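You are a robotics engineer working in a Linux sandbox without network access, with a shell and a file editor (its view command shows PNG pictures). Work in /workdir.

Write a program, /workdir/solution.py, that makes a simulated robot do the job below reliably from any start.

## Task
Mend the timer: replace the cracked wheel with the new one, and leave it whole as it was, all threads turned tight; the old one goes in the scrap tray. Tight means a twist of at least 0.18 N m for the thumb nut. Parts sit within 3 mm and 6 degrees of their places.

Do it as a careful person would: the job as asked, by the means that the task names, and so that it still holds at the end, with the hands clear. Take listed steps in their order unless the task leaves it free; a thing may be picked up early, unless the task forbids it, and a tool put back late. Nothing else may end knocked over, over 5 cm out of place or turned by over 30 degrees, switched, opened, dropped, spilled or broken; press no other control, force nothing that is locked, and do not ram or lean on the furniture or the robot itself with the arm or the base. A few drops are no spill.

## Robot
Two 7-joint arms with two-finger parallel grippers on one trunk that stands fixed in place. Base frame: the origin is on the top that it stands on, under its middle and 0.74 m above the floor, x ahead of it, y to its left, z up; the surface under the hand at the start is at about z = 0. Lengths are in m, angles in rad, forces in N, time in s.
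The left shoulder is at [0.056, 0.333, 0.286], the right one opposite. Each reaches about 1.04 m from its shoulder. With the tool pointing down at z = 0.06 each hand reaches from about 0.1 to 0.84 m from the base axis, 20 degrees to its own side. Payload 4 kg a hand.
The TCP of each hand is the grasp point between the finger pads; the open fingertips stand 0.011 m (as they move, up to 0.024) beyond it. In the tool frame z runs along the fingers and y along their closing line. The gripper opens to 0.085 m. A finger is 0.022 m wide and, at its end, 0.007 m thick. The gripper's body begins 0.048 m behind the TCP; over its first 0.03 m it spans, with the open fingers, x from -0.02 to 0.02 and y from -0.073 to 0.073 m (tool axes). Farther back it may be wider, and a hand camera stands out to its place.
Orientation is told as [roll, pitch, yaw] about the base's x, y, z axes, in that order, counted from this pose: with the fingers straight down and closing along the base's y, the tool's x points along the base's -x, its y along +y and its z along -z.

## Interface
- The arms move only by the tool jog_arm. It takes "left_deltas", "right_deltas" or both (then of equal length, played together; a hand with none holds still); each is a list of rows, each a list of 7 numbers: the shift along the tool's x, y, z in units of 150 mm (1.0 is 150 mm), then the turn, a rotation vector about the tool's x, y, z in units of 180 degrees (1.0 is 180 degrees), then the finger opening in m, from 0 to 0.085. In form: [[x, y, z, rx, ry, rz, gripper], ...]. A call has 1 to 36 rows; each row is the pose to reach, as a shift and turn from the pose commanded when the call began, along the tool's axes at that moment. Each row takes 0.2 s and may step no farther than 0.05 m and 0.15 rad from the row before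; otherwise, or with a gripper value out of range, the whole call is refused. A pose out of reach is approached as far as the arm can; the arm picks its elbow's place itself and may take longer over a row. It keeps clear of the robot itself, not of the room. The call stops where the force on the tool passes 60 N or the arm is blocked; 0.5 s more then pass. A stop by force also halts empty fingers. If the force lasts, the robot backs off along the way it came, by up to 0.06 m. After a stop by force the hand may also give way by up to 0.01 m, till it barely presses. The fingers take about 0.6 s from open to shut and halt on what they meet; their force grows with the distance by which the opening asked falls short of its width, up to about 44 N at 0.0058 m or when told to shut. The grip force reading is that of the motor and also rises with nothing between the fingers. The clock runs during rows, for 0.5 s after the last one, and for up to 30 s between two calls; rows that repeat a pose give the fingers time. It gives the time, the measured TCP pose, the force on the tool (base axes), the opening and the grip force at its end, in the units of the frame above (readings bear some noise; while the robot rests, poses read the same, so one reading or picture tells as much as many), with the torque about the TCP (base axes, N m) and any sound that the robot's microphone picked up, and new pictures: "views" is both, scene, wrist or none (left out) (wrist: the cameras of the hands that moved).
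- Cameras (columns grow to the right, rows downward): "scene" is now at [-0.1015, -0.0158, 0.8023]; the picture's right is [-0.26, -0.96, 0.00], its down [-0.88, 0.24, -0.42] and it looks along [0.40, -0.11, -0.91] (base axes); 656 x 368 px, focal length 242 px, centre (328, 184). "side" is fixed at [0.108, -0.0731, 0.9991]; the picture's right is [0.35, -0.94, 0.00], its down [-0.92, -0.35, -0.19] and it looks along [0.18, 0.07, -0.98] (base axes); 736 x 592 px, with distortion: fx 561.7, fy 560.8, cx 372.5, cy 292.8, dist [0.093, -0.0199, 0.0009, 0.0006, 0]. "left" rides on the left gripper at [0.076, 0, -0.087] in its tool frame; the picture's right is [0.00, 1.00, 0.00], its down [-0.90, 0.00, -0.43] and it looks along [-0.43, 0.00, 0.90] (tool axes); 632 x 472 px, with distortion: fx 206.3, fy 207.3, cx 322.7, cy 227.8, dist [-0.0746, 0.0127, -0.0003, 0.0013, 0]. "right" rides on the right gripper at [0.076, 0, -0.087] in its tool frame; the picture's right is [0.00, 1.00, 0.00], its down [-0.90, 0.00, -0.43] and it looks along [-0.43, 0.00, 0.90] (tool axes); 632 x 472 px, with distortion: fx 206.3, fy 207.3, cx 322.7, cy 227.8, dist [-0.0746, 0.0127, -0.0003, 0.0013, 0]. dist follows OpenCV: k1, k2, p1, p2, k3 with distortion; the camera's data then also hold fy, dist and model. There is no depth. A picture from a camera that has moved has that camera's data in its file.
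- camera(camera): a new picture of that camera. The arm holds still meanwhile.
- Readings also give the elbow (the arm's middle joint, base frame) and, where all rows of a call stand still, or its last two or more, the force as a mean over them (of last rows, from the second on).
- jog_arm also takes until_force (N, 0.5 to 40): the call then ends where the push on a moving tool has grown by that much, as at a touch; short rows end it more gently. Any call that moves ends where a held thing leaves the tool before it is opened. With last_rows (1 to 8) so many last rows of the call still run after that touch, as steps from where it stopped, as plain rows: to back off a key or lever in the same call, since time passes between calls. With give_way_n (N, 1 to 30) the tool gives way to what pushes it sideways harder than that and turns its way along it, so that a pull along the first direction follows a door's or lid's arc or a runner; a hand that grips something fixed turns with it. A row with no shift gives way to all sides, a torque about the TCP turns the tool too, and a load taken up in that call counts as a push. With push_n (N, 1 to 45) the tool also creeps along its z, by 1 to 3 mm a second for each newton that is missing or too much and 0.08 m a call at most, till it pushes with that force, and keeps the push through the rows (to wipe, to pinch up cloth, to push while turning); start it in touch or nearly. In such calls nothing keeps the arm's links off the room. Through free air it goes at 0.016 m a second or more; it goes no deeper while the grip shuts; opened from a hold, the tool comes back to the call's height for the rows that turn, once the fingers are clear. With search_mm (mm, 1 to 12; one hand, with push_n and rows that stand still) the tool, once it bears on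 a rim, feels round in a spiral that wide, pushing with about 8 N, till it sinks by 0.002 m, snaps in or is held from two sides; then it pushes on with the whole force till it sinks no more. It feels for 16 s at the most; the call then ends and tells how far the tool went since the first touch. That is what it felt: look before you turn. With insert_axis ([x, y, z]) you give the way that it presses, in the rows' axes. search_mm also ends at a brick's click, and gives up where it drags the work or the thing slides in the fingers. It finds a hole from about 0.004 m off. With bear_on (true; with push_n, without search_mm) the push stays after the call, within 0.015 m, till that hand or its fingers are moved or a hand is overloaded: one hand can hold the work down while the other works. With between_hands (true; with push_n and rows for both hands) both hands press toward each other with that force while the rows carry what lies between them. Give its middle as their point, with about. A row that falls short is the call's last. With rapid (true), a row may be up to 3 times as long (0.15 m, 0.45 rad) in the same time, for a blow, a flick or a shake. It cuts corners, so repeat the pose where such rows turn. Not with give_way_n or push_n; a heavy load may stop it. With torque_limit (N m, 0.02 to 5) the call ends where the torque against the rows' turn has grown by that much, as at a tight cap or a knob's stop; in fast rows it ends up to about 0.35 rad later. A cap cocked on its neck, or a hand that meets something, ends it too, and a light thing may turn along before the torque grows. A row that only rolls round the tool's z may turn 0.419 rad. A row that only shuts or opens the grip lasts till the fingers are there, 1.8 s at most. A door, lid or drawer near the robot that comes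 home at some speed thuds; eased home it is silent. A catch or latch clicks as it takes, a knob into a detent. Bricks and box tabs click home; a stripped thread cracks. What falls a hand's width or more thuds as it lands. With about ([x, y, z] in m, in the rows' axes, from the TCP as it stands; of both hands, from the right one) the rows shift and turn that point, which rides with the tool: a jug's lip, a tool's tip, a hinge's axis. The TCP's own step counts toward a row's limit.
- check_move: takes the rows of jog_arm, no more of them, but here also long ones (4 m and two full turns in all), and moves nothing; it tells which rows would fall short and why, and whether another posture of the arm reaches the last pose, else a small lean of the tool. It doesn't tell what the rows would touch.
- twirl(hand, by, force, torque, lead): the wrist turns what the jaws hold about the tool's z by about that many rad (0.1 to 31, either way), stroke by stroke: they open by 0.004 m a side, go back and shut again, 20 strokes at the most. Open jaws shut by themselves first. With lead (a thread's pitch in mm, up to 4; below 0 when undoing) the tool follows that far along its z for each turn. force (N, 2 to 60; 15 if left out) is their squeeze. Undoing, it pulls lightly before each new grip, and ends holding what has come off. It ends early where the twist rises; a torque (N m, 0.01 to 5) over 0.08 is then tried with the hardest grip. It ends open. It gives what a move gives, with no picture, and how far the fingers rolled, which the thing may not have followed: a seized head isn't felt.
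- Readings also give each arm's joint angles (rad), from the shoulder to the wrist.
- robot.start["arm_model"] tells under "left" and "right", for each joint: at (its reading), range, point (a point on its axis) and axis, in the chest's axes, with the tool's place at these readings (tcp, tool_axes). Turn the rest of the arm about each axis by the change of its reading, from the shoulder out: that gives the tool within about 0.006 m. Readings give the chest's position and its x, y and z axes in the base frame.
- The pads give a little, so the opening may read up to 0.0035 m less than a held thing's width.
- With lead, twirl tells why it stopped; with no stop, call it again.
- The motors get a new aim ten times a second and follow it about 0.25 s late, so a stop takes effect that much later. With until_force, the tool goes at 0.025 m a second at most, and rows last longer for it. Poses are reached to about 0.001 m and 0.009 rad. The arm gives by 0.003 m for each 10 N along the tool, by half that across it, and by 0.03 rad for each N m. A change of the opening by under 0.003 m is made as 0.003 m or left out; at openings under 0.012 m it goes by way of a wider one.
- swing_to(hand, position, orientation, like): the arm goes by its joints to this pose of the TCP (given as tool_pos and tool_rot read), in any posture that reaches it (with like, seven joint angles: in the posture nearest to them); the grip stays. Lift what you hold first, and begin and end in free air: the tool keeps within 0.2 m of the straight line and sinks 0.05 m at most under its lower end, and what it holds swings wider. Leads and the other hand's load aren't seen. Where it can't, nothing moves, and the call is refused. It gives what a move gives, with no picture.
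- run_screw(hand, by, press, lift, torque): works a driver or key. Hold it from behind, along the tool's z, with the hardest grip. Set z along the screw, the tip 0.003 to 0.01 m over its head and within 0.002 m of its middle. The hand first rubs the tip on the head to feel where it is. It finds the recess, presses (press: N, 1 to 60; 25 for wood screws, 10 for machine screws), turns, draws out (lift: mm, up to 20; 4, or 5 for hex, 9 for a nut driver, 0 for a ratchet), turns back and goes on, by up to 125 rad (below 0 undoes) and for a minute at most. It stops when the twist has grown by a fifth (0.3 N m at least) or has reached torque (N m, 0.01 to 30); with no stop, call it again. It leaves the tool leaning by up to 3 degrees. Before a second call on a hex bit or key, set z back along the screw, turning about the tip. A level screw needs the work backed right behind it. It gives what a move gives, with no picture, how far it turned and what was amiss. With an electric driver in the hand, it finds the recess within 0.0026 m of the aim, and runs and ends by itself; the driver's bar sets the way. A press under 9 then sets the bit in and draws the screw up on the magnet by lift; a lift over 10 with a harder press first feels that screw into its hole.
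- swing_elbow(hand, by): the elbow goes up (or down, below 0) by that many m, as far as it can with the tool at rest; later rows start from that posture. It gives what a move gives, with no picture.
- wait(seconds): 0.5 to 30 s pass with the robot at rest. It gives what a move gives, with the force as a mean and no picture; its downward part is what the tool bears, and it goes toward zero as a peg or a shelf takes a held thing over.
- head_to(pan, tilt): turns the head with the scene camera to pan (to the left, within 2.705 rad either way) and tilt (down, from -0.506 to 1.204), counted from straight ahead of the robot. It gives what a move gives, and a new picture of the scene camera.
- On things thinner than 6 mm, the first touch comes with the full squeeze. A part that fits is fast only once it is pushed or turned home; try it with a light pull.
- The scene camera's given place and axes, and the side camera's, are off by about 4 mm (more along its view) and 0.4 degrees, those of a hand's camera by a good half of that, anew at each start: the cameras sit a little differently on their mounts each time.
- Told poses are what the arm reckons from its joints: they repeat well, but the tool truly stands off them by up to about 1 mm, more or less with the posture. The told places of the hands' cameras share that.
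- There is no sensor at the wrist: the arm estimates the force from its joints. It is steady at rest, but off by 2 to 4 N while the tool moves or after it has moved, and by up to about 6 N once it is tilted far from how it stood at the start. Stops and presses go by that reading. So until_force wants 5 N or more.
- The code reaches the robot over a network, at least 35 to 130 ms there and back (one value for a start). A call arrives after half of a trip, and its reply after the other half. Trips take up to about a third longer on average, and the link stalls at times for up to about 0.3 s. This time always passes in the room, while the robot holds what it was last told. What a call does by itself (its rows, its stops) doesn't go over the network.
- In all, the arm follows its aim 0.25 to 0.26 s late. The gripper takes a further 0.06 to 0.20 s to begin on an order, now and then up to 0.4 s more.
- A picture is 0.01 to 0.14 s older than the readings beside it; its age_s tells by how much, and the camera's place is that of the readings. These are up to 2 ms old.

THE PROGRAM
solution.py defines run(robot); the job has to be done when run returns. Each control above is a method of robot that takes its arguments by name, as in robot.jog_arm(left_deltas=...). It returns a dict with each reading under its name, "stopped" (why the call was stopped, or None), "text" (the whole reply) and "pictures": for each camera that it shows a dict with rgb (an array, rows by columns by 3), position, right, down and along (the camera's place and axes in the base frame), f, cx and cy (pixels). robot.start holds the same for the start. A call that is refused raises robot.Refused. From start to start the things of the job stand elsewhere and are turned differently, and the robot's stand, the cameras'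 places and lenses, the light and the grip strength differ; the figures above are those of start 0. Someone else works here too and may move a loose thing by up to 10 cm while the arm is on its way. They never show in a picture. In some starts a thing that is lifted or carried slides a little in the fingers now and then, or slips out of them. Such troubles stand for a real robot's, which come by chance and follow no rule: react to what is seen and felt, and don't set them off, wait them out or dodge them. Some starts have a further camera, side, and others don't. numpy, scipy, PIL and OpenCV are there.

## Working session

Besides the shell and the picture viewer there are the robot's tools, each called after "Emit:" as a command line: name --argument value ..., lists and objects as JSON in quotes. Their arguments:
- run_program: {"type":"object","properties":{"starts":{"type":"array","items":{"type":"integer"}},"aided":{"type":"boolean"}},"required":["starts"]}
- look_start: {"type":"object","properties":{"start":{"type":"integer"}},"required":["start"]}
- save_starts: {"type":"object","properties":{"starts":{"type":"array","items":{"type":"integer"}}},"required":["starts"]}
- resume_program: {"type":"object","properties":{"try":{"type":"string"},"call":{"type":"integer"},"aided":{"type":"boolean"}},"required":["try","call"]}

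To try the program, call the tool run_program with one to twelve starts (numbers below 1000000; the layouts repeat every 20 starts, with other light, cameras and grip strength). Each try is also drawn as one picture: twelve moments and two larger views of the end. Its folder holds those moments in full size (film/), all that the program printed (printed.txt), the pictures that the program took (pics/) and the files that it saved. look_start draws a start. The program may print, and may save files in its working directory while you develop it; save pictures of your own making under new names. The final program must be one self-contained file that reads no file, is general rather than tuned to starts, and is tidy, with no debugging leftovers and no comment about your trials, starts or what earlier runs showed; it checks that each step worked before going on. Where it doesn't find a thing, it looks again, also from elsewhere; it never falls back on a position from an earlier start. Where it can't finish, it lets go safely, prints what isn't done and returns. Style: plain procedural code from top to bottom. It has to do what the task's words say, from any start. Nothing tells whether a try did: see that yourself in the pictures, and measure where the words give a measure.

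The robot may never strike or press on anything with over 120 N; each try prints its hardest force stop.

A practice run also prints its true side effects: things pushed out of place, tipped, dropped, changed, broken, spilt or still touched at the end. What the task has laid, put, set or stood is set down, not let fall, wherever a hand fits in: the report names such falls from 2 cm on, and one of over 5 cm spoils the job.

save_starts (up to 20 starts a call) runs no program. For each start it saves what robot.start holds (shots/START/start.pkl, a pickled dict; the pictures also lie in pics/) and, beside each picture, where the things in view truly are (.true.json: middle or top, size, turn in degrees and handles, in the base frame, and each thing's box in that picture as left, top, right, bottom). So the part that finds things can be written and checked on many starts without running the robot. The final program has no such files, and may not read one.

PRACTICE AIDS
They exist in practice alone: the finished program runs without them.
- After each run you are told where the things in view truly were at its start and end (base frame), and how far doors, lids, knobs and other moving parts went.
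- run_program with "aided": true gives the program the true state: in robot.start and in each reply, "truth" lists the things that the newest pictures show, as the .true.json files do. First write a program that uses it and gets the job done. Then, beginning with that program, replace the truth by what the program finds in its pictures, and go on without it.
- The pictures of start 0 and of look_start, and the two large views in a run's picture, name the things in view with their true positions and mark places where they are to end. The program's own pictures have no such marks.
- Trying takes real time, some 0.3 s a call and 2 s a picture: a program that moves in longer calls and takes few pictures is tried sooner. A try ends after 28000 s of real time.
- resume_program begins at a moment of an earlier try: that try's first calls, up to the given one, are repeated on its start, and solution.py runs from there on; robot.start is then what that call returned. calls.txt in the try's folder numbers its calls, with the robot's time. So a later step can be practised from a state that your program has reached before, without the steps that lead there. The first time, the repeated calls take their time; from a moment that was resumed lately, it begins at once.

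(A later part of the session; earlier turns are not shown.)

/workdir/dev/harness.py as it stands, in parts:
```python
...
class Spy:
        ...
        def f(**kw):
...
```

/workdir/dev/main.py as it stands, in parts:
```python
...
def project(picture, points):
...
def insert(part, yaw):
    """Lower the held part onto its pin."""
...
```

```bash
cd /workdir; for s in 2 12 16; do echo "== $s"; grep -n "TRUE\|=====\|LIES" runs/016_start$s/log.txt | grep -v "tray\|timer'\|leaflet" | awk '/flip new wheel/{f=1} f' | grep -v "=====" | awk '{ if ($0 ~ /LIES/) {print last; print $0} else last=$0 }' | cut -c1-150 | head -30; done; ls runs/016_start2 runs/016_start2/pics | head -30
```

```text
== 2

215:    LIES new wheel upside down [ 0.2758 -0.1     0.    ]
256:        TRUE new wheel ([0.286, -0.103, 0.026], 40.0, 90)
275:    LIES new wheel on edge [ 0.2875 -0.104   0.    ]
299:        TRUE new wheel ([0.308, -0.112, 0.007], 123.0, 180)
319:    LIES new wheel flat [ 0.3092 -0.1122  0.    ]
339:        TRUE new wheel ([0.279, -0.06, 0.007], 129.0, 180)
358:    LIES knob upside down [ 0.1893 -0.0591  0.    ]
339:        TRUE new wheel ([0.279, -0.06, 0.007], 129.0, 180)
403:    LIES knob on edge [ 0.182 -0.003  0.   ]
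339:        TRUE new wheel ([0.279, -0.06, 0.007], 129.0, 180)
437:    LIES knob flat [0.1798 0.0218 0.    ]
339:        TRUE new wheel ([0.279, -0.06, 0.007], 129.0, 180)
475:    LIES right nut upside down [ 0.3595 -0.0701  0.    ]
339:        TRUE new wheel ([0.279, -0.06, 0.007], 129.0, 180)
523:    LIES right nut on edge [ 0.3047 -0.1099  0.    ]
339:        TRUE new wheel ([0.279, -0.06, 0.007], 129.0, 180)
557:    LIES right nut flat [ 0.3213 -0.1198  0.    ]
339:        TRUE new wheel ([0.279, -0.06, 0.007], 129.0, 180)
595:    LIES right nut flat [ 0.3699 -0.0496  0.    ]
== 12

237:    LIES new wheel upside down [0.3773 0.037  0.    ]
283:        TRUE new wheel ([0.363, -0.196, 0.026], 0.0, 90)
299:    LIES new wheel on edge [ 0.3634 -0.1971  0.    ]
321:        TRUE new wheel ([0.351, -0.196, 0.007], 19.0, 180)
341:    LIES new wheel flat [ 0.3516 -0.1975  0.    ]
366:        TRUE new wheel ([0.298, 0.231, 0.007], 49.0, 180)
382:    LIES knob upside down [0.3708 0.1295 0.    ]
427:        TRUE winding knob ([0.367, -0.196, 0.017], -169.0, 92)
445:    LIES knob on edge [ 0.3684 -0.1978  0.    ]
468:        TRUE winding knob ([0.366, -0.218, 0.011], -81.0, 180)
510:    LIES knob flat [ 0.3664 -0.2192  0.    ]
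531:        TRUE winding knob ([0.32, -0.109, 0.011], -61.0, 180)
553:    LIES right nut upside down [0.2198 0.2193 0.    ]
559:        TRUE thumb nut ([0.24, 0.128, 0.061], -90.0, 0)
582:    LIES right nut flat [0.1533 0.1788 0.    ]
609:        TRUE thumb nut ([0.24, 0.128, 0.061], -90.0, 0)
629:    LIES right nut flat [ 0.3097 -0.211   0.    ]
== 16

262:    LIES new wheel upside down [ 0.256 -0.089  0.   ]
307:        TRUE new wheel ([0.387, -0.297, 0.025], -1.0, 90)
323:    LIES new wheel on edge [ 0.386  -0.2982  0.    ]
336:        TRUE new wheel ([0.389, -0.278, 0.026], 13.0, 90)
352:    LIES new wheel on edge [ 0.3882 -0.2791  0.    ]
365:        TRUE new wheel ([0.379, -0.245, 0.016], 122.0, 22)
378:    LIES new wheel awkwardly [ 0.3765 -0.2453  0.    ]
399:        TRUE new wheel ([0.675, 0.25, 0.025], 77.0, 90)
510:    LIES knob upside down [ 0.2898 -0.1904  0.    ]
552:        TRUE winding knob ([0.211, -0.041, 0.017], -140.0, 93)
569:    LIES knob on edge [ 0.2102 -0.0422  0.    ]
591:        TRUE winding knob ([0.215, -0.049, 0.011], -154.0, 180)
633:    LIES knob flat [ 0.2146 -0.0499  0.    ]
653:        TRUE winding knob ([0.24, -0.07, 0.011], -124.0, 180)
676:    LIES right nut upside down [ 0.3661 -0.2241  0.    ]
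728:        TRUE thumb nut ([0.19, 0.179, 0.061], -90.0, 0)
744:    LIES right nut on edge [ 0.3831 -0.294   0.    ]
771:        TRUE thumb nut ([0.19, 0.179, 0.061], -90.0, 0)
790:    LIES right nut awkwardly [ 0.4387 -0.3058  0.    ]
811:        TRUE thumb nut ([0.43, -0.27, 0.007], -60.0, 180)
832:    LIES right nut awkwardly [ 0.4283 -0.2702  0.    ]
849:        TRUE thumb nut ([0.423, -0.26, 0.007], -88.0, 180)
866:    LIES right nut awkwardly [ 0.4207 -0.2605  0.    ]
886:        TRUE thumb nut ([0.265, -0.151, 0.007], 94.0, 180)
911:    LIES right nut awkwardly [ 0.2643 -0.152   0.    ]
935:        TRUE thumb nut ([0.19, 0.179, 0.061], -90.0, 0)
956:    LIES right nut awkwardly [ 0.2723 -0.15    0.    ]
978:        TRUE thumb nut ([0.27, -0.15, 0.007], 94.0, 180)
999:    LIES right nut awkwardly [ 0.269  -0.1507  0.    ]
runs/016_start2:
calls.txt
film
film.png
log.txt
pics
printed.txt
solution.py

runs/016_start2/pics:
000_left.json
000_left.png
000_right.json
000_right.png
000_scene.json
000_scene.png
000_side.json
000_side.png
006_scene.json
006_scene.png
008_right.json
008_right.png
012_right.json
012_right.png
015_right.json
015_right.png
017_right.json
017_right.png
020_right.json
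020_right.png
```

```bash
cd /workdir; sed -n 590,645p runs/016_start2/log.txt | cut -c1-260
```

```text
    measured right nut [ 0.3699 -0.0496 -0.0027] 45.0
#355 jog_ r12 t702.0 [0.408, -0.0504, 0.1103] [0.003, -0.002, -1.563] F[-1.0, 0.1, -1.6] Mz -0.05 w 0.0847 q[1.  0.6 1.8 1.2] 
#356 jog_ r13 t705.2 [0.4451, -0.0502, 0.1105] [0.007, -0.004, 0.003] F[0.6, 0.7, -2.1] Mz 0.11 w 0.0847 q[0.7 0.6 1.7 2.6] 
#357 camera
    from above [(array([ 0.37  , -0.049 ,  0.0153]), 90, array([0.028, 0.026]), True)]
    LIES right nut flat [ 0.3699 -0.0496  0.    ]
    grip_yaw (-15, 0.003) 0.003000000026077032
#358 jog_ r3 t706.6 [0.3691, -0.0509, 0.1103] [0.007, -0.005, -0.262] F[0.1, 1.0, 0.1] Mz -0.04 w 0.0377 q[0.8 0.5 1.9 2.2] 
#359 jog_ r1 t707.4 [0.3694, -0.0504, 0.1104] [0.005, -0.004, -0.26] F[-0.3, 1.4, -0.1] Mz -0.04 w 0.0377 q[0.8 0.5 1.9 2.2] 
#360 jog_ r16 t711.2 [0.3694, -0.05, 0.0333] [0.007, -0.002, -0.26] F[-0.1, 1.4, 0.0] Mz 0.06 w 0.0377 q[0.8 0.7 2.  2.2] until_force
#361 jog_ r1 t712.1 [0.3698, -0.0502, 0.0314] [0.007, -0.002, -0.26] F[0.4, 0.6, -0.4] Mz 0.13 w 0.0377 q[0.8 0.7 2.  2.2] 
    line_up [-0.141  -0.6369  4.4   ]
#362 jog_ r1 t712.9 [0.3701, -0.0499, 0.029] [0.005, -0.002, -0.26] F[1.2, -0.1, -1.4] Mz 0.14 w 0.0377 q[0.8 0.7 2.  2.2] 
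    line_up [ 0.159  -0.3369  2.    ]
#363 jog_ r1 t713.6 [0.37, -0.0499, 0.0267] [0.005, -0.002, -0.26] F[0.7, 0.7, 0.1] Mz 0.06 w 0.0377 q[0.8 0.7 2.  2.2] 
    line_up [ 0.059  -0.3369 -0.3   ]
#364 jog_ r1 t714.9 [0.3702, -0.0494, 0.027] [0.007, -0.002, -0.26] F[0.4, 0.7, 0.3] Mz 0.02 w 0.0248 q[0.8 0.7 2.  2.2] 
#365 jog_ r7 t716.9 [0.3699, -0.0501, 0.1101] [0.005, -0.003, -0.26] F[1.1, 0.1, -1.2] Mz 0.01 w 0.0248 q[0.8 0.5 1.9 2.2] 
#366 jog_ r7 t718.9 [0.3349, 0.0994, 0.1199] [0.002, 0.0, 0.003] F[1.3, 1.0, -1.5] Mz 0.09 w 0.0248 q[1.  0.7 1.6 2.2] 
#367 camera
    mark 0.977 [-0.5776 -0.167   0.    ]
    mark 0.99 [0.4285 0.1358 0.    ]
    timer [0.2909 0.0995 0.    ] 0.29
#368 jog_ r6 t720.8 [0.2906, 0.0192, 0.1095] [-0.002, -0.005, 0.704] F[0.3, 1.0, -1.1] Mz 0.01 w 0.0248 q[0.9 0.5 1.9 2.7] 
#369 jog_ r1 t721.6 [0.2907, 0.0196, 0.1093] [-0.002, -0.005, 0.702] F[0.2, 1.3, -0.6] Mz -0.01 w 0.0248 q[0.9 0.5 1.9 2.7] 
#370 jog_ r2 t722.6 [0.2916, 0.0195, 0.1027] [-0.002, -0.005, 0.702] F[0.2, 1.8, -1.4] Mz 0.08 w 0.0248 q[0.9 0.5 1.9 2.7] until_force
#371 jog_ r1 t723.4 [0.291, 0.0196, 0.1009] [-0.002, -0.005, 0.704] F[0.5, 0.2, -0.8] Mz 0.16 w 0.0248 q[0.9 0.5 1.9 2.7] 
    line_up [-0.5176 -0.0985  3.9   ]
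#372 jog_ r1 t724.2 [0.2915, 0.0194, 0.0984] [-0.002, -0.003, 0.702] F[0.4, 0.8, -0.2] Mz 0.15 w 0.0248 q[0.9 0.5 1.9 2.7] 
    line_up [-0.0176 -0.2985  1.4   ]
#373 jog_ r1 t725.0 [0.2913, 0.0196, 0.0973] [-0.002, -0.005, 0.702] F[0.7, 1.1, 0.1] Mz 0.18 w 0.0248 q[0.9 0.5 1.9 2.7] 
    line_up [-0.2176 -0.0985  0.3   ]
#374 jog_ r10 t728.0 [0.2917, 0.0201, 0.0812] [-0.002, -0.005, 0.702] F[1.1, 0.2, 0.0] Mz 0.05 w 0.0248 q[0.9 0.6 1.9 2.7] until_force STOP stopped in row 10 (right hand): the force on the tool change
#375 jog_ r3 t729.5 [0.2919, 0.0196, 0.0811] [0.005, -0.002, 0.702] F[1.4, 1.1, 0.7] Mz -0.05 w 0.0248 q[0.9 0.6 1.9 2.7] until_force STOP stopped in row 3 (right hand): the force on the tool changed
    lowered right nut [ 0.3824 -0.0985  0.1   ]
#376 jog_ r15 t733.2 [0.2913, 0.0196, 0.0808] [-0.002, -0.005, -1.396] F[0.7, 1.4, -1.2] Mz 0.1 w 0.0377 q[1.3 0.6 1.9 1.1] 
#377 jog_ r1 t734.0 [0.2913, 0.0197, 0.0811] [-0.002, -0.005, -1.394] F[0.7, 1.4, -1.2] Mz 0.09 w 0.0377 q[1.3 0.6 1.9 1.1] 
#378 twir r0 t770.0 [0.2902, 0.0189, 0.0807] [0.002, 0.005, 2.161] F[-0.3, 0.3, -0.9] Mz 0.03 w 0.0385 q[ 1.4  0.6  1.9 -1.4] hand by force torque lead >>fingers rolled: 9.006  >>strokes: 4
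#379 jog_ r20 t774.6 [0.29, 0.0192, 0.0809] [0.004, -0.007, -1.393] F[0.7, 0.2, -0.9] Mz -0.08 w 0.0385 q[0.9 0.6 1.9 0.7] 
#380 jog_ r1 t775.4 [0.2913, 0.0196, 0.0815] [0.003, -0.004, -1.395] F[0.3, -0.1, -1.0] Mz -0.09 w 0.0385 q[0.9 0.6 1.9 0.7] 
#381 twir r0 t811.5 [0.2905, 0.0202, 0.0805] [-0.004, 0.007, 2.173] F[-0.4, 0.7, -0.5] Mz 0.08 w 0.0381 q[ 1.3  0.6  1.9 -1.6] hand by force torque lead >>fingers rolled: 9.006  >>strokes: 4
#382 jog_ r20 t816.2 [0.2907, 0.0201, 0.0804] [0.001, -0.005, -1.395] F[-0.2, 0.3, -0.9] Mz -0.05 w 0.0381 q[0.8 0.6 1.9 0.5] 
#383 jog_ r1 t817.0 [0.2918, 0.019, 0.0813] [0.0, -0.005, -1.396] F[-1.3, 0.1, -0.7] Mz 0.0 w 0.0381 q[0.8 0.6 1.9 0.5] 
#384 twir r0 t853.0 [0.2908, 0.0192, 0.0809] [0.0, 0.007, 2.164] F[1.4, 0.1, -1.4] Mz -0.05 w 0.0385 q[ 1.3  0.6  1.9 -1.6] hand by force torque lead >>fingers rolled: 9.006  >>strokes: 4
#385 jog_ r20 t857.6 [0.2903, 0.0189, 0.0806] [0.004, 0.007, -1.391] F[1.2, -0.5, -1.1] Mz 0.03 w 0.0385 q[0.7 0.6 1.9 0.4] 
#386 jog_ r1 t858.4 [0.2912, 0.0189, 0.0816] [0.004, 0.007, -1.393] F[0.5, 0.2, -1.8] Mz 0.09 w 0.0385 q[0.7 0.6 1.9 0.4] 
#387 twir r0 t894.8 [0.291, 0.0193, 0.0814] [-0.005, -0.005, 2.171] F[1.1, 0.0, -1.1] Mz -0.02 w 0.0389 q[ 1.2  0.6  1.9 -1.6] hand by force torque lead >>fingers rolled: 9.006  >>strokes: 4
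#388 jog_ r20 t899.4 [0.2913, 0.0198, 0.0815] [0.005, -0.002, -1.393] F[-0.6, -0.2, -0.9] Mz 0.0 w 0.0389 q[0.7 0.6 1.9 0.4] 
#389 jog_ r1 t900.2 [0.2911, 0.0199, 0.0813] [0.005, -0.002, -1.396] F[-0.6, -0.1, -0.9] Mz 0.01 w 0.0389 q[0.7 0.6 1.9 0.4] 
#390 twir r0 t936.2 [0.2903, 0.0202, 0.0807] [-0.004, -0.005, 2.163] F[-0.2, -0.3, -1.1] Mz 0.01 w 0.0377 q[ 1.3  0.6  1.9 -1.6] hand by force torque lead >>fingers rolled: 9.006  >>strokes: 4
    !!!!! the right nut does not get tight
#391 jog_ r3 t937.4 [0.291, 0.0196, 0.1105] [0.0, 0.002, 2.162] F[0.3, 0.5, -0.4] Mz -0.12 w 0.0377 q[ 1.3  0.5  1.9 -1.7] 
    ===== nut on
#392 jog_ r15 t941.2 [0.3134, 0.0599, 0.1151] [-0.002, -0.002, -2.054] F[-0.9, 0.2, -1.4] Mz 0.07 w 0.0377 q[ 0.9  0.6  1.7 -0. ] 
#393 jog_ r16 t945.0 [0.3363, 0.0999, 0.1205] [-0.002, 0.002, 0.01] F[0.8, 0.2, -0.9] Mz -0.12 w 0.0377 q[0.6 0.8 1.5 1.7] 
#394 camera
```

```bash
cd /workdir; cat dev/mont.py; grep -n "camera\|LIES\|measured\|rough" runs/016_start2/log.txt | sed -n '/200/,$p' | grep -B6 "LIES" | cut -c1-170 | head -120
```

```text
import cv2,sys,numpy as np
def mont(out,files,cols=3,sc=1.0,rot=False,crop=None):
    ims=[]
    for f in files:
        a=cv2.imread(f)
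        if crop: a=a[crop[1]:crop[3],crop[0]:crop[2]]
        if rot: a=a[::-1,::-1].copy()
        a=cv2.resize(a,None,fx=sc,fy=sc,interpolation=cv2.INTER_CUBIC if sc>1 else cv2.INTER_AREA)
        cv2.putText(a,f.split('/')[-1][:-4],(3,14),0,0.5,(255,255,0),1)
        ims.append(a)
    H=max(a.shape[0] for a in ims);W=max(a.shape[1] for a in ims)
    ims=[cv2.copyMakeBorder(a,0,H-a.shape[0],0,W-a.shape[1],0) for a in ims]
    while len(ims)%cols: ims.append(ims[0]*0)
    cv2.imwrite(out,np.vstack([np.hstack(ims[i:i+cols]) for i in range(0,len(ims),cols)]))
if __name__=='__main__':
    import argparse
    p=argparse.ArgumentParser();p.add_argument('out');p.add_argument('files',nargs='+');p.add_argument('-c',type=int,default=3);p.add_argument('-s',type=float,default=1);p.add_argument('-r',action='store_true');p.add_argument('-k',default=None)
    a=p.parse_args(); mont(a.out,a.files,a.c,a.s,a.r,[int(x) for x in a.k.split(',')] if a.k else None)
```

```bash
cd /workdir; awk 'NR>197' runs/016_start2/log.txt | grep "camera\|LIES\|measured\|rough"  | cut -c1-170 | head -90
```

```text
#101 camera
#103 camera
#106 camera
    rough [ 0.276  -0.1     0.0048] [(0, array([0.062, 0.058]), True), (0, array([0.062, 0.058]), True)]
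    measured new wheel [ 0.2758 -0.1     0.0016] -89.3
#109 camera
    LIES new wheel upside down [ 0.2758 -0.1     0.    ]
#136 camera
#138 camera
#141 camera
    rough [ 0.2875 -0.104   0.0253] [(36, array([0.0687, 0.038 ]), True), (27, array([0.07  , 0.0431]), True)]
#144 camera
    LIES new wheel on edge [ 0.2875 -0.104   0.    ]
#160 camera
#162 camera
#165 camera
    rough [ 0.3091 -0.1121  0.0048] [(0, array([0.06 , 0.058]), True), (0, array([0.064, 0.058]), True)]
    measured new wheel [ 0.3092 -0.1122  0.0008] 0.0
#168 camera
    LIES new wheel flat [ 0.3092 -0.1122  0.    ]
#184 camera
#186 camera
#189 camera
    rough [ 0.1895 -0.059   0.0013] [(45, array([0.0388, 0.0388]), True), (0, array([0.044, 0.034]), True)]
    measured knob [ 0.1893 -0.0591 -0.0015] 22.5
    LIES knob upside down [ 0.1893 -0.0591  0.    ]
#217 camera
#219 camera
#222 camera
    rough [ 0.182 -0.003  0.007] [(45, array([0.0388, 0.0331]), True), (135, array([0.0416, 0.0388]), True)]
#225 camera
    LIES knob on edge [ 0.182 -0.003  0.   ]
#241 camera
#243 camera
#246 camera
    rough [0.181  0.0205 0.0091] [(45, array([0.0388, 0.0388]), True), (146, array([0.0491, 0.0397]), True)]
    measured knob [0.1798 0.0218 0.003 ] 5.7
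#249 camera
    LIES knob flat [0.1798 0.0218 0.    ]
#265 camera
#267 camera
#270 camera
    rough [ 0.3595 -0.07    0.0059] [(0, array([0.03, 0.03]), True), (0, array([0.032, 0.03 ]), True)]
    measured right nut [ 0.3595 -0.0701  0.0003] 0.0
#273 camera
    LIES right nut upside down [ 0.3595 -0.0701  0.    ]
#301 camera
#303 camera
#306 camera
    rough [ 0.3047 -0.1099  0.0088] [(45, array([0.0303, 0.0232]), True), (16, array([0.0308, 0.0259]), True)]
    measured right nut [ 0.3069 -0.1113 -0.0008] 30.5
#309 camera
    LIES right nut on edge [ 0.3047 -0.1099  0.    ]
#325 camera
#327 camera
#330 camera
    rough [ 0.3211 -0.1197  0.0046] [(45, array([0.0289, 0.0289]), True), (117, array([0.0324, 0.0315]), True)]
    measured right nut [ 0.3213 -0.1198 -0.0027] 80.8
#333 camera
    LIES right nut flat [ 0.3213 -0.1198  0.    ]
#349 camera
#351 camera
#354 camera
    rough [ 0.3698 -0.0498  0.003 ] [(45, array([0.0289, 0.0289]), True), (45, array([0.0317, 0.0303]), True)]
    measured right nut [ 0.3699 -0.0496 -0.0027] 45.0
#357 camera
    LIES right nut flat [ 0.3699 -0.0496  0.    ]
#367 camera
#394 camera
#396 camera
#399 camera
    measured right nut [0.292  0.0199 0.0513] 90.3
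#428 camera
#430 camera
#433 camera
    measured right nut [0.293  0.0191 0.0511] 90.4
#462 camera
#464 camera
#467 camera
    measured right nut [0.2925 0.0187 0.0513] 90.5
#496 camera
#498 camera
#501 camera
    measured right nut [0.2926 0.0187 0.0511] 90.6
#530 camera
#532 camera
#535 camera
    measured right nut [0.2933 0.0193 0.0514] 90.8
#564 camera
#566 camera
```

```bash
cd /workdir; P=runs/016_start2/pics; ls $P | grep -c png; ls $P | grep "^10[369]\|^16[258]\|^18[69]\|^24[369]\|^27[03]\|^33[03]\|^327\|^267"; cat > /tmp/crop.py <<'E'
import sys,json,cv2,numpy as np
sys.path.insert(0,'/workdir/dev')
import main as M
def load(f):
    d=json.load(open(f[:-4]+'.json')); p={k:(np.array(v) if isinstance(v,list) else v) for k,v in d.items()}
    p['rgb']=cv2.imread(f)[...,::-1].copy(); return p
def crop(f,at,half=45,sc=4):
    p=load(f); c=M.project(p,np.array(at)).round().astype(int)
    a=cv2.getRectSubPix(p['rgb'],(2*half,2*half),(float(c[0]),float(c[1])))
    a=cv2.resize(a,None,fx=sc,fy=sc,interpolation=cv2.INTER_CUBIC)[...,::-1].copy()
    cv2.putText(a,f.split('/')[-1][:3],(3,14),0,0.5,(255,255,0),1); return a
E
cat $P/106_right.json | head -40 | tr -d '\n '
```

```text
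75cat: runs/016_start2/pics/106_right.json: No such file or directory
```

```bash
cd /workdir; P=runs/016_start2/pics; ls $P | grep png | tr '\n' ' '; head -c 600 runs/016_start2/calls.txt; cat $P/008_right.json | tr -d '\n '; grep -c . runs/016_start2/calls.txt
```

```text
000_left.png 000_right.png 000_scene.png 000_side.png 006_scene.png 008_right.png 012_right.png 015_right.png 017_right.png 020_right.png 022_right.png 024_right.png 027_right.png 029_right.png 031_right.png 079_right.png 081_right.png 129_right.png 131_right.png 135_right.png 138_right.png 170_right.png 172_right.png 175_right.png 179_right.png 196_right.png 199_right.png 202_right.png 205_right.png 223_right.png 225_right.png 228_right.png 259_right.png 261_right.png 265_right.png 268_right.png 285_right.png 287_right.png 290_right.png 294_right.png 311_right.png 313_right.png 316_right.png 319_right.png 349_right.png 351_right.png 354_right.png 357_right.png 374_right.png 376_right.png 380_right.png 383_right.png 399_right.png 402_right.png 405_right.png 408_right.png 418_right.png 450_right.png 452_right.png 455_right.png 487_right.png 489_right.png 492_right.png 524_right.png 526_right.png 529_right.png 561_right.png 563_right.png 566_right.png 597_right.png 599_right.png 602_right.png 633_right.png 635_right.png 638_right.png 1 1.4 s jog_arm
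2 2.8 s jog_arm
3 6.8 s jog_arm
4 8.5 s swing_to
5 9.7 s head_to
6 11.7 s jog_arm
7 11.8 s camera
8 14.8 s jog_arm
9 18.0 s jog_arm
10 18.1 s camera
11 20.3 s jog_arm
12 20.4 s camera
13 23.1 s jog_arm
14 23.1 s camera
15 25.4 s jog_arm
16 25.5 s camera
17 26.7 s jog_arm
18 26.8 s camera
19 29.0 s jog_arm
20 29.1 s camera
21 30.8 s jog_arm
22 30.9 s camera
23 32.5 s jog_arm
24 32.6 s camera
25 34.9 s jog_arm
26 35.0 s camera
27 37.0 s jog_arm
28 40.1 s jog_arm
29 42.1 s jog_arm
30 44.5 s jog_arm
31 46.7 s jog_arm
32 47.5 s jog_arm
33 48.3 s jog_arm
34 49.1 s jog_arm
35 49.9 s j{"position":[0.2747,0.0001,0.4063],"right":[-0.0004,1.0,-0.0005],"down":[0.9017,0.0006,0.4323],"along":[0.4323,-0.0003,-0.9017],"f":206.3,"cx":322.7,"cy":227.8,"fy":207.3,"dist":[-0.0746,0.0127,-0.0003,0.0013,0],"model":"radial","age_s":0.084}596
```

```bash
cd /workdir; cat >> /tmp/crop.py <<'E'
import glob,re
def picmap(run):
    pics=sorted(glob.glob(f'/workdir/runs/{run}/pics/*_right.png'),key=lambda f:int(f.split('/')[-1].split('_')[0]))[1:]
    calls=[int(re.match(r'#(\d+)',l)[1]) for l in open(f'/workdir/runs/{run}/log.txt') if re.match(r'#\d+ camera',l)]
    return dict(zip(calls,pics))
E
cat > /tmp/a.py <<'E'
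exec(open('/tmp/crop.py').read())
m=picmap('016_start2')
rows=[]
rows.append([crop(m[n],(0.276,-0.1,0.007),40,3) for n in (103,106,109)]+[crop(m[n],(0.309,-0.112,0.007),40,3) for n in (162,165,168)])
rows.append([crop(m[n],(0.189,-0.059,0.01),30,4) for n in (186,189,189)]+[crop(m[n],(0.18,0.022,0.01),30,4) for n in (243,246,249)])
rows.append([crop(m[n],(0.3595,-0.07,0.007),24,5) for n in (267,270,273)]+[crop(m[n],(0.3213,-0.12,0.007),24,5) for n in (327,330,333)])
cv2.imwrite('v/a.png',np.vstack([np.hstack(r) for r in rows]))
E
python /tmp/a.py
```

```text
(no output)
```

View /workdir/v/a.png

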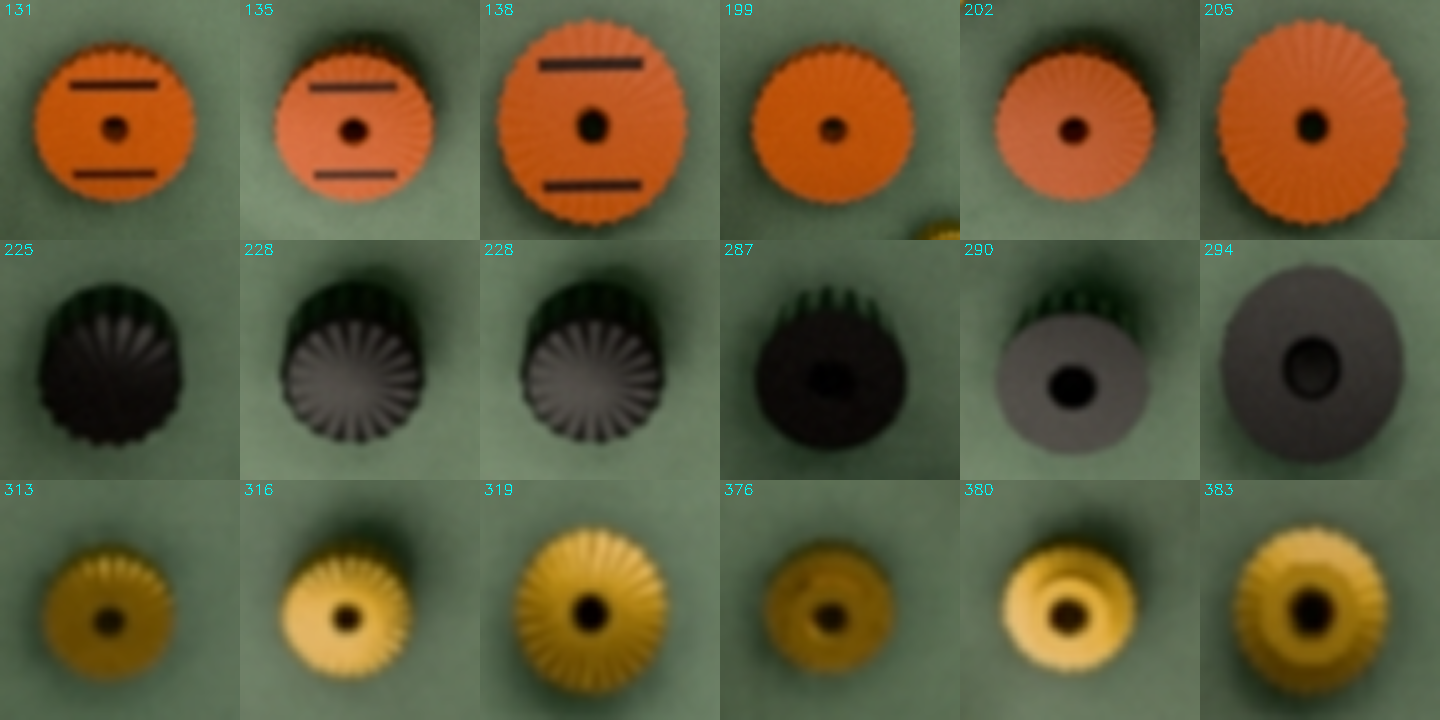

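```bash
cd /workdir; dev/ctx 016_start5 1 14 8 230; echo; dev/ctx 016_start12 1 14 24 200; echo;  dev/ctx 016_start12 3 12 8 200
```

```text
#198 jog_ r4 t385.9 [0.2201, 0.2181, 0.0249] [-0.003, 0.0, -1.573] F[1.0, 0.3, 0.9] w 0.0545 q[1.2 0.9 1.4 0.1] until_force
#199 jog_ r1 t387.0 [0.2201, 0.2182, 0.0252] [-0.003, 0.002, -1.573] F[1.0, 0.1, 1.3] w 0.0355 q[1.2 0.9 1.4 0.1] 
#200 jog_ r6 t388.8 [0.2202, 0.218, 0.055] [-0.003, 0.002, -1.573] F[1.0, -1.3, -3.1] w 0.0355 q[1.2 0.9 1.4 0.1] until_force
#201 jog_ r3 t389.9 [0.22, 0.2185, 0.1406] [-0.003, 0.002, -1.573] F[-0.4, -0.5, -2.0] w 0.0355 q[1.1 0.8 1.3 0.1] 
    tipping spot (np.float64(0.21599998697638512), array([0.19, 0.19, 0.  ]), -20)
#202 jog_ r9 t392.3 [0.1894, 0.1896, 0.1404] [0.002, 0.0, -0.349] F[1.3, 0.7, -1.8] w 0.0355 q[1.  0.8 1.4 1.1] 
#203 jog_ r21 t397.2 [0.1893, 0.1892, 0.0343] [0.0, 0.0, -0.353] F[-0.1, 0.5, -0.7] w 0.0355 q[1.  0.9 1.5 1.1] until_force
#204 jog_ r11 t399.8 [0.1895, 0.1898, 0.0252] [0.0, 0.0, -0.353] F[1.5, -1.4, -1.7] w 0.0355 q[1.  0.9 1.5 1.1] until_force STOP row 10 : the force on the tool change
#205 jog_ r5 t401.2 [0.1895, 0.1899, 0.0252] [0.0, 0.0, -0.353] F[1.6, -0.7, -0.2] w 0.0355 q[1.  0.9 1.5 1.1] until_force STOP row 4 : the force on the tool changed
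    put down at -0.0017999999999999995
#206 jog_ r1 t402.2 [0.1895, 0.1899, 0.0252] [0.002, 0.0, -0.353] F[1.5, -0.7, -0.8] w 0.0473 q[1.  0.9 1.5 1.1] 
#207 jog_ r8 t404.3 [0.1893, 0.189, 0.1103] [0.002, 0.002, -0.353] F[-0.1, 0.2, -2.9] w 0.0473 q[1.  0.8 1.4 1.1] 
#208 jog_ r4 t405.6 [0.1848, 0.1909, 0.1194] [0.002, -0.482, -0.347] F[1.4, -0.2, -1.1] w 0.0545 q[1.4 0.9 1.3 0.8] 
#209 jog_ r18 t410.7 [0.1819, 0.1925, 0.0411] [0.002, -0.482, -0.347] F[1.8, 0.5, -0.8] w 0.0545 q[1.7 0.9 1.4 1. ] until_force >>OOR: row 17 (row 17: the arm would meet the robot's body; short by 0.004 m and 0.0 rad)
    !!!!! the right arm does not reach
#210 jog_ r6 t411.4 [0.1819, 0.1925, 0.0411] [0.002, -0.482, -0.347] F[1.9, 0.3, -0.9] w 0.0545 q[1.7 0.9 1.4 1. ]  >>OOR: row 1 (row 1: the arm would meet the robot's body; short by 0.011 m and 0.0 rad)
#211 jog_ r6 t412.2 [0.1819, 0.1925, 0.0412] [0.002, -0.482, -0.347] F[1.7, 0.3, -1.0] w 0.0545 q[1.7 0.9 1.4 1. ]  >>OOR: row 1 (row 1: the arm would meet the robot's body; short by 0.011 m and 0.0 rad)
#212 jog_ r6 t412.9 [0.1819, 0.1925, 0.0411] [0.002, -0.482, -0.347] F[1.8, 0.4, -0.9] w 0.0545 q[1.7 0.9 1.4 1. ]  >>OOR: row 1 (row 1: the arm would meet the robot's body; short by 0.011 m and 0.0 rad)
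    ===== flip knob
#213 jog_ r6 t413.7 [0.1819, 0.1925, 0.0411] [0.002, -0.482, -0.347] F[1.8, 0.4, -0.9] w 0.0545 q[1.7 0.9 1.4 1. ]  >>OOR: row 1 (row 1: the arm would meet the robot's body; short by 0.011 m and 0.0 rad)
    !!!!! the right arm does not reach
#214 jog_ r6 t414.4 [0.1819, 0.1925, 0.0411] [0.002, -0.482, -0.347] F[1.9, 0.4, -0.8] w 0.0545 q[1.7 0.9 1.4 1. ]  >>OOR: row 1 (row 1: the arm would meet the robot's body; short by 0.011 m and 0.0 rad)
#215 jog_ r6 t415.2 [0.1819, 0.1925, 0.0411] [0.002, -0.482, -0.347] F[1.9, 0.4, -0.9] w 0.0545 q[1.7 0.9 1.4 1. ]  >>OOR: row 1 (row 1: the arm would meet the robot's body; short by 0.011 m and 0.0 rad)

#238 jog_ r3 t489.6 [0.3603, -0.2103, 0.0225] [0.002, 0.96, -1.574] F[-3.1, 1.4, 3.0] w 0.0352 q[-1.   1.2  2.2  2.4] until_force STOP row 3 : the force on the tool changed
        TRUE winding knob ([0.36, -0.203, 0.018], -102.0, 147)
    put down at -0.0045000000000000005
#239 jog_ r1 t490.9 [0.3604, -0.2103, 0.0224] [0.002, 0.96, -1.573] F[-3.2, 1.3, 2.7] w 0.0467 q[-1.   1.2  2.2  2.4] 
        TRUE winding knob ([0.366, -0.218, 0.011], -81.0, 180)
#240 jog_ r8 t493.2 [0.3601, -0.2106, 0.11] [0.002, 0.956, -1.574] F[-4.0, 1.6, 3.4] w 0.0467 q[-1.   1.   2.2  2.3] 
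#241 jog_ r7 t495.5 [0.3603, -0.2102, 0.1106] [-0.002, 0.0, -1.572] F[-0.1, 0.9, -0.4] w 0.0467 q[0.3 0.4 2.2 1.1] 
#242 jog_ r13 t498.8 [0.3792, -0.1199, 0.3205] [0.004, -0.002, 0.007] F[0.3, 0.6, -0.7] w 0.0851 q[0.2 0.2 1.6 2.5] 
#243 camera
#244 jog_ r9 t501.4 [0.3683, -0.2236, 0.1096] [-0.004, 0.002, -0.36] F[0.8, 1.6, 1.6] w 0.0851 q[0.1 0.4 2.2 2.3] 
#245 camera
#246 jog_ r12 t504.5 [0.3687, -0.2236, 0.1096] [-0.002, 0.001, -1.93] F[1.1, -0.2, -0.4] w 0.0851 q[0.4 0.4 2.2 1. ] 
#247 jog_ r13 t507.8 [0.3686, -0.2231, 0.11] [-0.003, 0.0, 2.78] F[-0.2, 1.0, 0.7] w 0.0851 q[ 0.8  0.4  2.2 -0.3] 
#248 camera
    !!!!! the knob is not where it was seen
    ===== flip knob
#249 jog_ r13 t511.2 [0.374, -0.1713, 0.2151] [0.0, 0.0, -1.744] F[0.2, 0.9, 0.8] w 0.0851 q[0.6 0.2 1.9 1. ] 
#250 jog_ r14 t514.6 [0.3791, -0.1197, 0.3203] [0.0, -0.003, 0.003] F[0.4, -0.1, -0.5] w 0.0851 q[0.5 0.2 1.6 2.6] 
#251 camera
#252 jog_ r9 t517.2 [0.3675, -0.2238, 0.1101] [0.003, -0.002, -0.36] F[0.1, 1.0, 0.0] w 0.0851 q[0.4 0.4 2.2 2.5] 
#253 camera
#254 jog_ r12 t520.4 [0.3685, -0.223, 0.11] [-0.001, 0.004, -1.932] F[-0.7, 0.0, 0.5] w 0.0851 q[0.7 0.4 2.2 1.2] 
#255 jog_ r13 t523.6 [0.3681, -0.2232, 0.1096] [-0.002, 0.002, 2.778] F[1.6, -0.1, 0.1] w 0.0851 q[ 1.   0.5  2.2 -0. ] 
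#256 camera
    !!!!! the knob is not where it was seen
#257 jog_ r8 t526.1 [0.4252, -0.2031, 0.3299] [-0.004, 0.004, 2.778] F[1.4, 1.5, 0.2] w 0.0851 q[ 1.2  0.3  1.6 -0.4] 
#258 jog_ r13 t529.3 [0.4221, -0.1766, 0.33] [0.002, 0.0, -1.749] F[0.1, 0.3, 0.0] w 0.0851 q[1.  0.2 1.6 1.2] 
#259 jog_ r13 t532.5 [0.4196, -0.1498, 0.3299] [0.002, 0.0, 0.009] F[0.3, 1.2, 0.1] w 0.0851 q[0.8 0.2 1.5 2.8] 
#260 swin r0 t535.6 [0.4199, -0.1504, 0.3305] [-0.002, 0.003, -0.003] F[0.4, 1.2, 0.0] w 0.0851 q[0.2 0.3 1.5 2.6] hand position orientation like
    ===== flip knob
#261 jog_ r3 t536.9 [0.3804, -0.1198, 0.3196] [-0.002, -0.005, 0.003] F[1.0, 0.6, 0.5] w 0.0851 q[0.2 0.2 1.6 2.5] 
#262 camera
#263 jog_ r9 t539.5 [0.3699, -0.2221, 0.1095] [0.002, -0.007, 0.337] F[0.7, 0.2, 1.0] w 0.0851 q[-0.   0.4  2.2  2.8] 
#264 camera
#265 jog_ r12 t542.6 [0.3706, -0.2216, 0.1093] [0.002, 0.002, -1.236] F[0.1, -0.4, 0.3] w 0.0851 q[0.3 0.4 2.2 1.6] 
#266 jog_ r13 t545.9 [0.3707, -0.2222, 0.1095] [-0.005, 0.003, -2.806] F[1.7, 0.2, -0.1] w 0.0851 q[0.6 0.4 2.2 0.3] 
#267 camera
    rough [ 0.3665 -0.2204  0.0107] [(45, array([0.0388, 0.0374]), True), (135, array([0.0444, 0.0388]), True)]
    ring [ 0.3635 -0.2206  0.0317] r 16.44 of 17.1 misfit 0.16

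#291 jog_ r12 t589.9 [0.2587, 0.22, 0.1091] [0.002, -0.007, -1.569] F[0.9, 0.8, -0.8] w 0.0848 q[1.2 0.8 1.2 0.3] 
#292 jog_ r13 t593.1 [0.2965, 0.2196, 0.1076] [-0.007, 0.0, 0.002] F[0.0, 0.5, 0.4] w 0.0848 q[1.  0.9 1.2 1.8] 
#293 camera
    from above [(array([0.219 , 0.22  , 0.0153]), 0, array([0.028, 0.026]), True)]
    LIES right nut upside down [0.2198 0.2193 0.    ]
    grip_yaw (-90, 0.0) 0.0
#294 jog_ r12 t596.4 [0.2203, 0.2207, 0.1187] [0.002, -0.002, -1.573] F[1.3, 0.7, 0.8] w 0.0461 q[1.3 0.8 1.3 0.3] 
#295 jog_ r18 t600.7 [0.2203, 0.2196, 0.0313] [0.0, -0.003, -1.571] F[0.0, 0.3, 0.4] w 0.0461 q[1.3 0.9 1.4 0.3] until_force
        TRUE thumb nut ([0.152, 0.18, 0.007], 101.0, 0)
#296 jog_ r4 t602.1 [0.2202, 0.2195, 0.023] [0.0, -0.003, -1.571] F[0.3, 0.9, -0.5] w 0.0461 q[1.3 0.9 1.4 0.3] until_force
        TRUE thumb nut ([0.24, 0.128, 0.061], -90.0, 0)
#297 jog_ r1 t603.5 [0.2202, 0.22, 0.0238] [0.0, -0.002, -1.571] F[-0.2, 0.6, 1.7] w 0.0 q[1.3 0.9 1.4 0.3] 
    !!!!! the fingers did not close on the right nut
#298 jog_ r1 t604.5 [0.2212, 0.22, 0.024] [0.002, -0.002, -1.571] F[1.6, 1.3, 2.0] w 0.0115 q[1.3 0.9 1.4 0.3] 
#299 jog_ r8 t606.9 [0.2201, 0.2197, 0.109] [0.002, -0.002, -1.571] F[0.3, 1.2, 0.1] w 0.0122 q[1.3 0.8 1.3 0.3] 
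    ===== flip right nut
#300 jog_ r13 t610.2 [0.2701, 0.1818, 0.3186] [-0.007, -0.002, 0.002] F[0.1, 1.0, 1.0] w 0.0851 q[1.  0.6 1.  1.8] 
#301 camera
#302 jog_ r9 t612.8 [0.1535, 0.1792, 0.1081] [-0.009, -0.002, 0.002] F[-0.5, 0.6, 0.2] w 0.0851 q[1.2 0.7 1.5 1.5] 
#303 camera
#304 jog_ r12 t615.9 [0.1536, 0.1796, 0.1079] [-0.003, -0.007, -1.571] F[-1.0, 0.5, 0.1] w 0.0851 q[1.4 0.7 1.5 0.2] 
```

```bash
cd /workdir; sed -n 323,406p runs/016_start16/log.txt | grep -v "gear\|mark \|line_up" | sed 's/ Mz [-0-9.]*//; s/right hand out of reach, approached as far as the arm can/OOR/; s/stopped in row/row/; s/(right hand)//' | cut -c1-170; cat runs/016_start16/printed.txt | head -20
```

```text
    LIES new wheel on edge [ 0.386  -0.2982  0.    ]
#168 jog_ r7 t320.1 [0.3855, -0.2993, 0.1199] [-0.003, -0.002, -1.576] F[-0.4, -1.7, 0.9] w 0.0724 q[-0.3  0.4  2.1  1.1] 
#169 jog_ r18 t324.2 [0.3854, -0.2994, 0.0301] [-0.005, -0.002, -1.573] F[-1.4, 0.0, 0.2] w 0.0724 q[-0.2  0.6  2.2  0.9] until_force
#170 jog_ r4 t325.6 [0.3855, -0.2992, 0.0217] [-0.005, -0.002, -1.573] F[-0.2, -0.8, 0.4] w 0.0724 q[-0.1  0.6  2.2  0.9] until_force
#171 jog_ r1 t327.6 [0.3855, -0.2992, 0.0218] [-0.005, -0.002, -1.573] F[-0.3, -0.6, 0.5] w 0.05 q[-0.1  0.6  2.2  0.9] 
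        TRUE new wheel ([0.386, -0.297, 0.025], -1.0, 90)
#172 jog_ r6 t329.4 [0.3855, -0.2992, 0.0526] [-0.005, -0.002, -1.574] F[0.2, -0.3, 1.3] w 0.05 q[-0.2  0.6  2.2  1. ] until_force
        TRUE new wheel ([0.386, -0.297, 0.056], -1.0, 90)
#173 jog_ r3 t330.5 [0.3856, -0.2993, 0.1403] [-0.005, -0.002, -1.574] F[0.2, -0.5, -0.8] w 0.05 q[-0.4  0.4  2.1  1.1] 
        TRUE new wheel ([0.386, -0.297, 0.144], -1.0, 90)
    !!!!! there is no room to turn the new wheel over
    ===== flip new wheel
#174 jog_ r13 t333.8 [0.3813, -0.1213, 0.3207] [0.002, 0.002, -0.005] F[0.0, -1.2, -0.6] w 0.0852 q[-0.2  0.4  1.6  2.2]  >>heard: thud
        TRUE new wheel ([0.389, -0.278, 0.026], 13.0, 90)
#175 camera
#176 jog_ r11 t336.7 [0.3923, -0.2923, 0.1098] [0.002, 0.002, -0.585] F[-1.3, -0.8, 0.3] w 0.0852 q[-0.5  0.5  2.1  1.9] 
#177 camera
#178 jog_ r12 t339.7 [0.3933, -0.2928, 0.1097] [-0.003, 0.004, -2.162] F[0.0, -1.0, -0.5] w 0.0852 q[-0.1  0.4  2.1  0.7] 
#179 jog_ r13 t342.9 [0.3932, -0.2916, 0.1099] [0.002, -0.005, 2.559] F[-0.5, -0.9, 1.0] w 0.0852 q[ 0.2  0.4  2.2 -0.6] 
#180 camera
    rough [ 0.3882 -0.2791  0.0252] [(5, array([0.0679, 0.0348]), True), (0, array([0.07 , 0.046]), True)]
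    ring [ 0.3847 -0.2763  0.0392] r 25.16 of 25.6 misfit 0.33
    ring [ 0.3926 -0.2798  0.0392] r 24.99 of 25.6 misfit 0.32
    ring [ 0.3864 -0.277   0.0301] r 25.5 of 25.6 misfit 0.42
    ring [ 0.3898 -0.2753  0.0301] r 25.19 of 25.6 misfit 0.25
#181 jog_ r12 t346.1 [0.4227, -0.306, 0.1097] [-0.004, 0.004, -2.135] F[-0.4, -1.3, 1.7] w 0.0852 q[-0.2  0.5  2.1  0.7] 
#182 jog_ r13 t349.2 [0.4533, -0.3202, 0.11] [0.002, 0.002, -0.55] F[-2.0, -1.7, -0.1] w 0.0852 q[-0.5  0.6  2.   2. ] 
#183 camera
    from above [(array([ 0.3883, -0.2782,  0.0312]), 14, array([0.0558, 0.0209]), True)]
    LIES new wheel on edge [ 0.3882 -0.2791  0.    ]
#184 jog_ r6 t351.1 [0.3882, -0.2799, 0.1202] [0.002, -0.003, -1.333] F[-0.9, -1.5, -0.9] w 0.0724 q[-0.3  0.4  2.1  1.3] 
#185 jog_ r18 t355.2 [0.3877, -0.2803, 0.0295] [0.0, 0.0, -1.33] F[-0.8, -0.1, 0.7] w 0.0724 q[-0.1  0.6  2.2  1.1] until_force
#186 jog_ r4 t356.5 [0.388, -0.2803, 0.0221] [0.002, -0.002, -1.332] F[-0.2, 0.1, 0.8] w 0.0724 q[-0.1  0.6  2.2  1.1] until_force
#187 jog_ r1 t358.2 [0.388, -0.2803, 0.0222] [0.002, -0.002, -1.332] F[-0.3, 0.1, 0.8] w 0.0504 q[-0.1  0.6  2.2  1.1] 
        TRUE new wheel ([0.388, -0.278, 0.026], 14.0, 90)
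#188 jog_ r6 t359.9 [0.3888, -0.2802, 0.0524] [0.002, -0.002, -1.332] F[0.0, -0.7, -1.4] w 0.0504 q[-0.2  0.6  2.2  1.1] until_force
        TRUE new wheel ([0.388, -0.278, 0.056], 14.0, 90)
#189 jog_ r3 t361.1 [0.3876, -0.2802, 0.1406] [0.0, 0.005, -1.328] F[-1.2, -1.8, 0.4] w 0.0504 q[-0.4  0.4  2.1  1.3] 
        TRUE new wheel ([0.387, -0.278, 0.144], 12.0, 90)
    !!!!! there is no room to turn the new wheel over
    ===== flip new wheel
#190 jog_ r11 t363.9 [0.3809, -0.1213, 0.3208] [0.003, 0.001, -0.004] F[-1.3, -2.4, 0.5] w 0.0852 q[-0.2  0.4  1.6  2.2]  >>heard: thud
        TRUE new wheel ([0.379, -0.245, 0.016], 122.0, 22)
#191 camera
#192 jog_ r10 t366.5 [0.3811, -0.2481, 0.1101] [0.0, 0.003, 0.246] F[-1.2, -1.4, 0.2] w 0.0852 q[-0.4  0.6  2.1  2.4] 
#193 camera
#194 jog_ r12 t369.5 [0.3812, -0.2479, 0.1101] [-0.005, 0.003, -1.323] F[-0.4, -1.7, 1.0] w 0.0852 q[-0.2  0.4  2.1  1.2] 
#195 jog_ r13 t372.7 [0.381, -0.2486, 0.1098] [-0.003, -0.004, -2.894] F[-0.4, -1.0, 0.5] w 0.0852 q[ 0.2  0.4  2.2 -0.1] 
#196 camera
    rough [ 0.3765 -0.2453  0.01  ] [(150, array([0.0672, 0.0635]), True), (135, array([0.0586, 0.0572]), False)]
    ring [ 0.3755 -0.2465  0.024 ] r 25.83 of 25.6 misfit 0.46
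    ring [ 0.38   -0.2451  0.024 ] r 25.76 of 25.6 misfit 0.63
#197 jog_ r19 t377.2 [0.4452, -0.2787, 0.1101] [0.002, 0.001, -0.44] F[0.1, -0.4, 0.4] w 0.0852 q[-0.4  0.6  2.   2. ] 
#198 camera
    from above [(array([ 0.374 , -0.243 ,  0.0312]), 135, array([0.06  , 0.0515]), True)]
    LIES new wheel awkwardly [ 0.3765 -0.2453  0.    ]
    grip_yaw (np.float64(-70.01388266931849), 0.027) 0.07006199471652508
#199 jog_ r6 t379.1 [0.3769, -0.246, 0.12] [0.0, -0.001, -1.232] F[0.4, 0.2, 0.9] w 0.072 q[-0.2  0.4  2.1  1.3] 
#200 jog_ r18 t383.3 [0.3762, -0.2464, 0.0303] [-0.004, 0.0, -1.229] F[-1.2, 0.0, 1.8] w 0.072 q[-0.   0.6  2.2  1.1] until_force
#201 jog_ r4 t384.6 [0.3766, -0.2461, 0.022] [-0.004, 0.0, -1.229] F[-1.6, -0.7, 1.7] w 0.072 q[0.  0.6 2.2 1.1] until_force
#202 jog_ r1 t386.3 [0.3764, -0.2462, 0.0221] [-0.004, 0.0, -1.229] F[-1.8, -0.7, 1.7] w 0.0508 q[0.  0.6 2.2 1.1] 
        TRUE new wheel ([0.377, -0.247, 0.016], 124.0, 21)
        TRUE thumb nut ([0.37, -0.22, 0.007], 158.0, 0)
#203 jog_ r6 t388.0 [0.3759, -0.2462, 0.0521] [-0.003, 0.0, -1.227] F[-0.7, -0.3, 0.2] w 0.0508 q[-0.1  0.6  2.2  1.1] until_force
        TRUE new wheel ([0.376, -0.247, 0.046], 124.0, 21)
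        TRUE thumb nut ([0.19, 0.179, 0.061], -90.0, 0)
#204 jog_ r3 t389.1 [0.3767, -0.2462, 0.141] [-0.002, 0.0, -1.229] F[-0.6, -0.5, 0.2] w 0.0508 q[-0.2  0.4  2.1  1.3] 
        TRUE new wheel ([0.377, -0.247, 0.135], 124.0, 21)
    !!!!! there is no room to lay the new wheel down
    ===== flip new wheel
#205 jog_ r10 t391.8 [0.3809, -0.1211, 0.3206] [0.003, 0.0, -0.002] F[0.9, -1.1, 0.9] w 0.0852 q[-0.2  0.3  1.6  2.3]  >>heard: thud
        TRUE new wheel ([0.609, 0.097, 0.026], 65.0, 90)
        TRUE thumb nut ([0.367, -0.223, 0.007], 151.0, 0)
#206 camera
        TRUE new wheel ([0.613, 0.104, 0.026], 65.0, 90)
#207 jog_ r6 t393.6 [0.3516, -0.0013, 0.3207] [0.002, 0.0, -0.004] F[-1.4, -0.3, -0.2] w 0.0852 q[0.2 0.5 1.4 1.9] 
        TRUE new wheel ([0.675, 0.25, 0.025], 77.0, 90)
#208 camera
#209 jog_ r6 t395.4 [0.3806, -0.1215, 0.3202] [0.003, 0.0, -0.004] F[-1.6, -0.1, 1.0] w 0.0852 q[-0.2  0.3  1.6  2.3] 
#210 camera
#211 jog_ r12 t398.5 [0.3327, 0.1791, 0.3207] [0.0, 0.004, -0.005] F[0.2, -0.2, -0.9] w 0.0852 q[0.8 0.8 0.8 1.8] 
#212 camera
#213 jog_ r7 t400.5 [0.2521, 0.0492, 0.3209] [0.002, 0.004, -0.005] F[-1.2, -0.2, 1.1] w 0.0852 q[0.4 0.4 1.5 1.7] 
#214 camera
nut off the right nut slipped out of the fingers
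flip new wheel there is no room to turn the new wheel over
there is no room to lay the bridge down
there is no room to lay the bridge down
there is no room to lay the bridge down
flip new wheel there is no room to turn the new wheel over
there is no room to lay the bridge down
there is no room to lay the bridge down
there is no room to lay the bridge down
flip new wheel there is no room to lay the new wheel down
there is no room to lay the new wheel down
there is no room to lay the new wheel down
there is no room to lay the new wheel down
flip new wheel the new wheel is not in sight
the new wheel found nothing to stand on
the new wheel found nothing to stand on
the new wheel found nothing to stand on
flip new wheel the new wheel is not in sight
the new wheel found nothing to stand on
the new wheel found nothing to stand on
```

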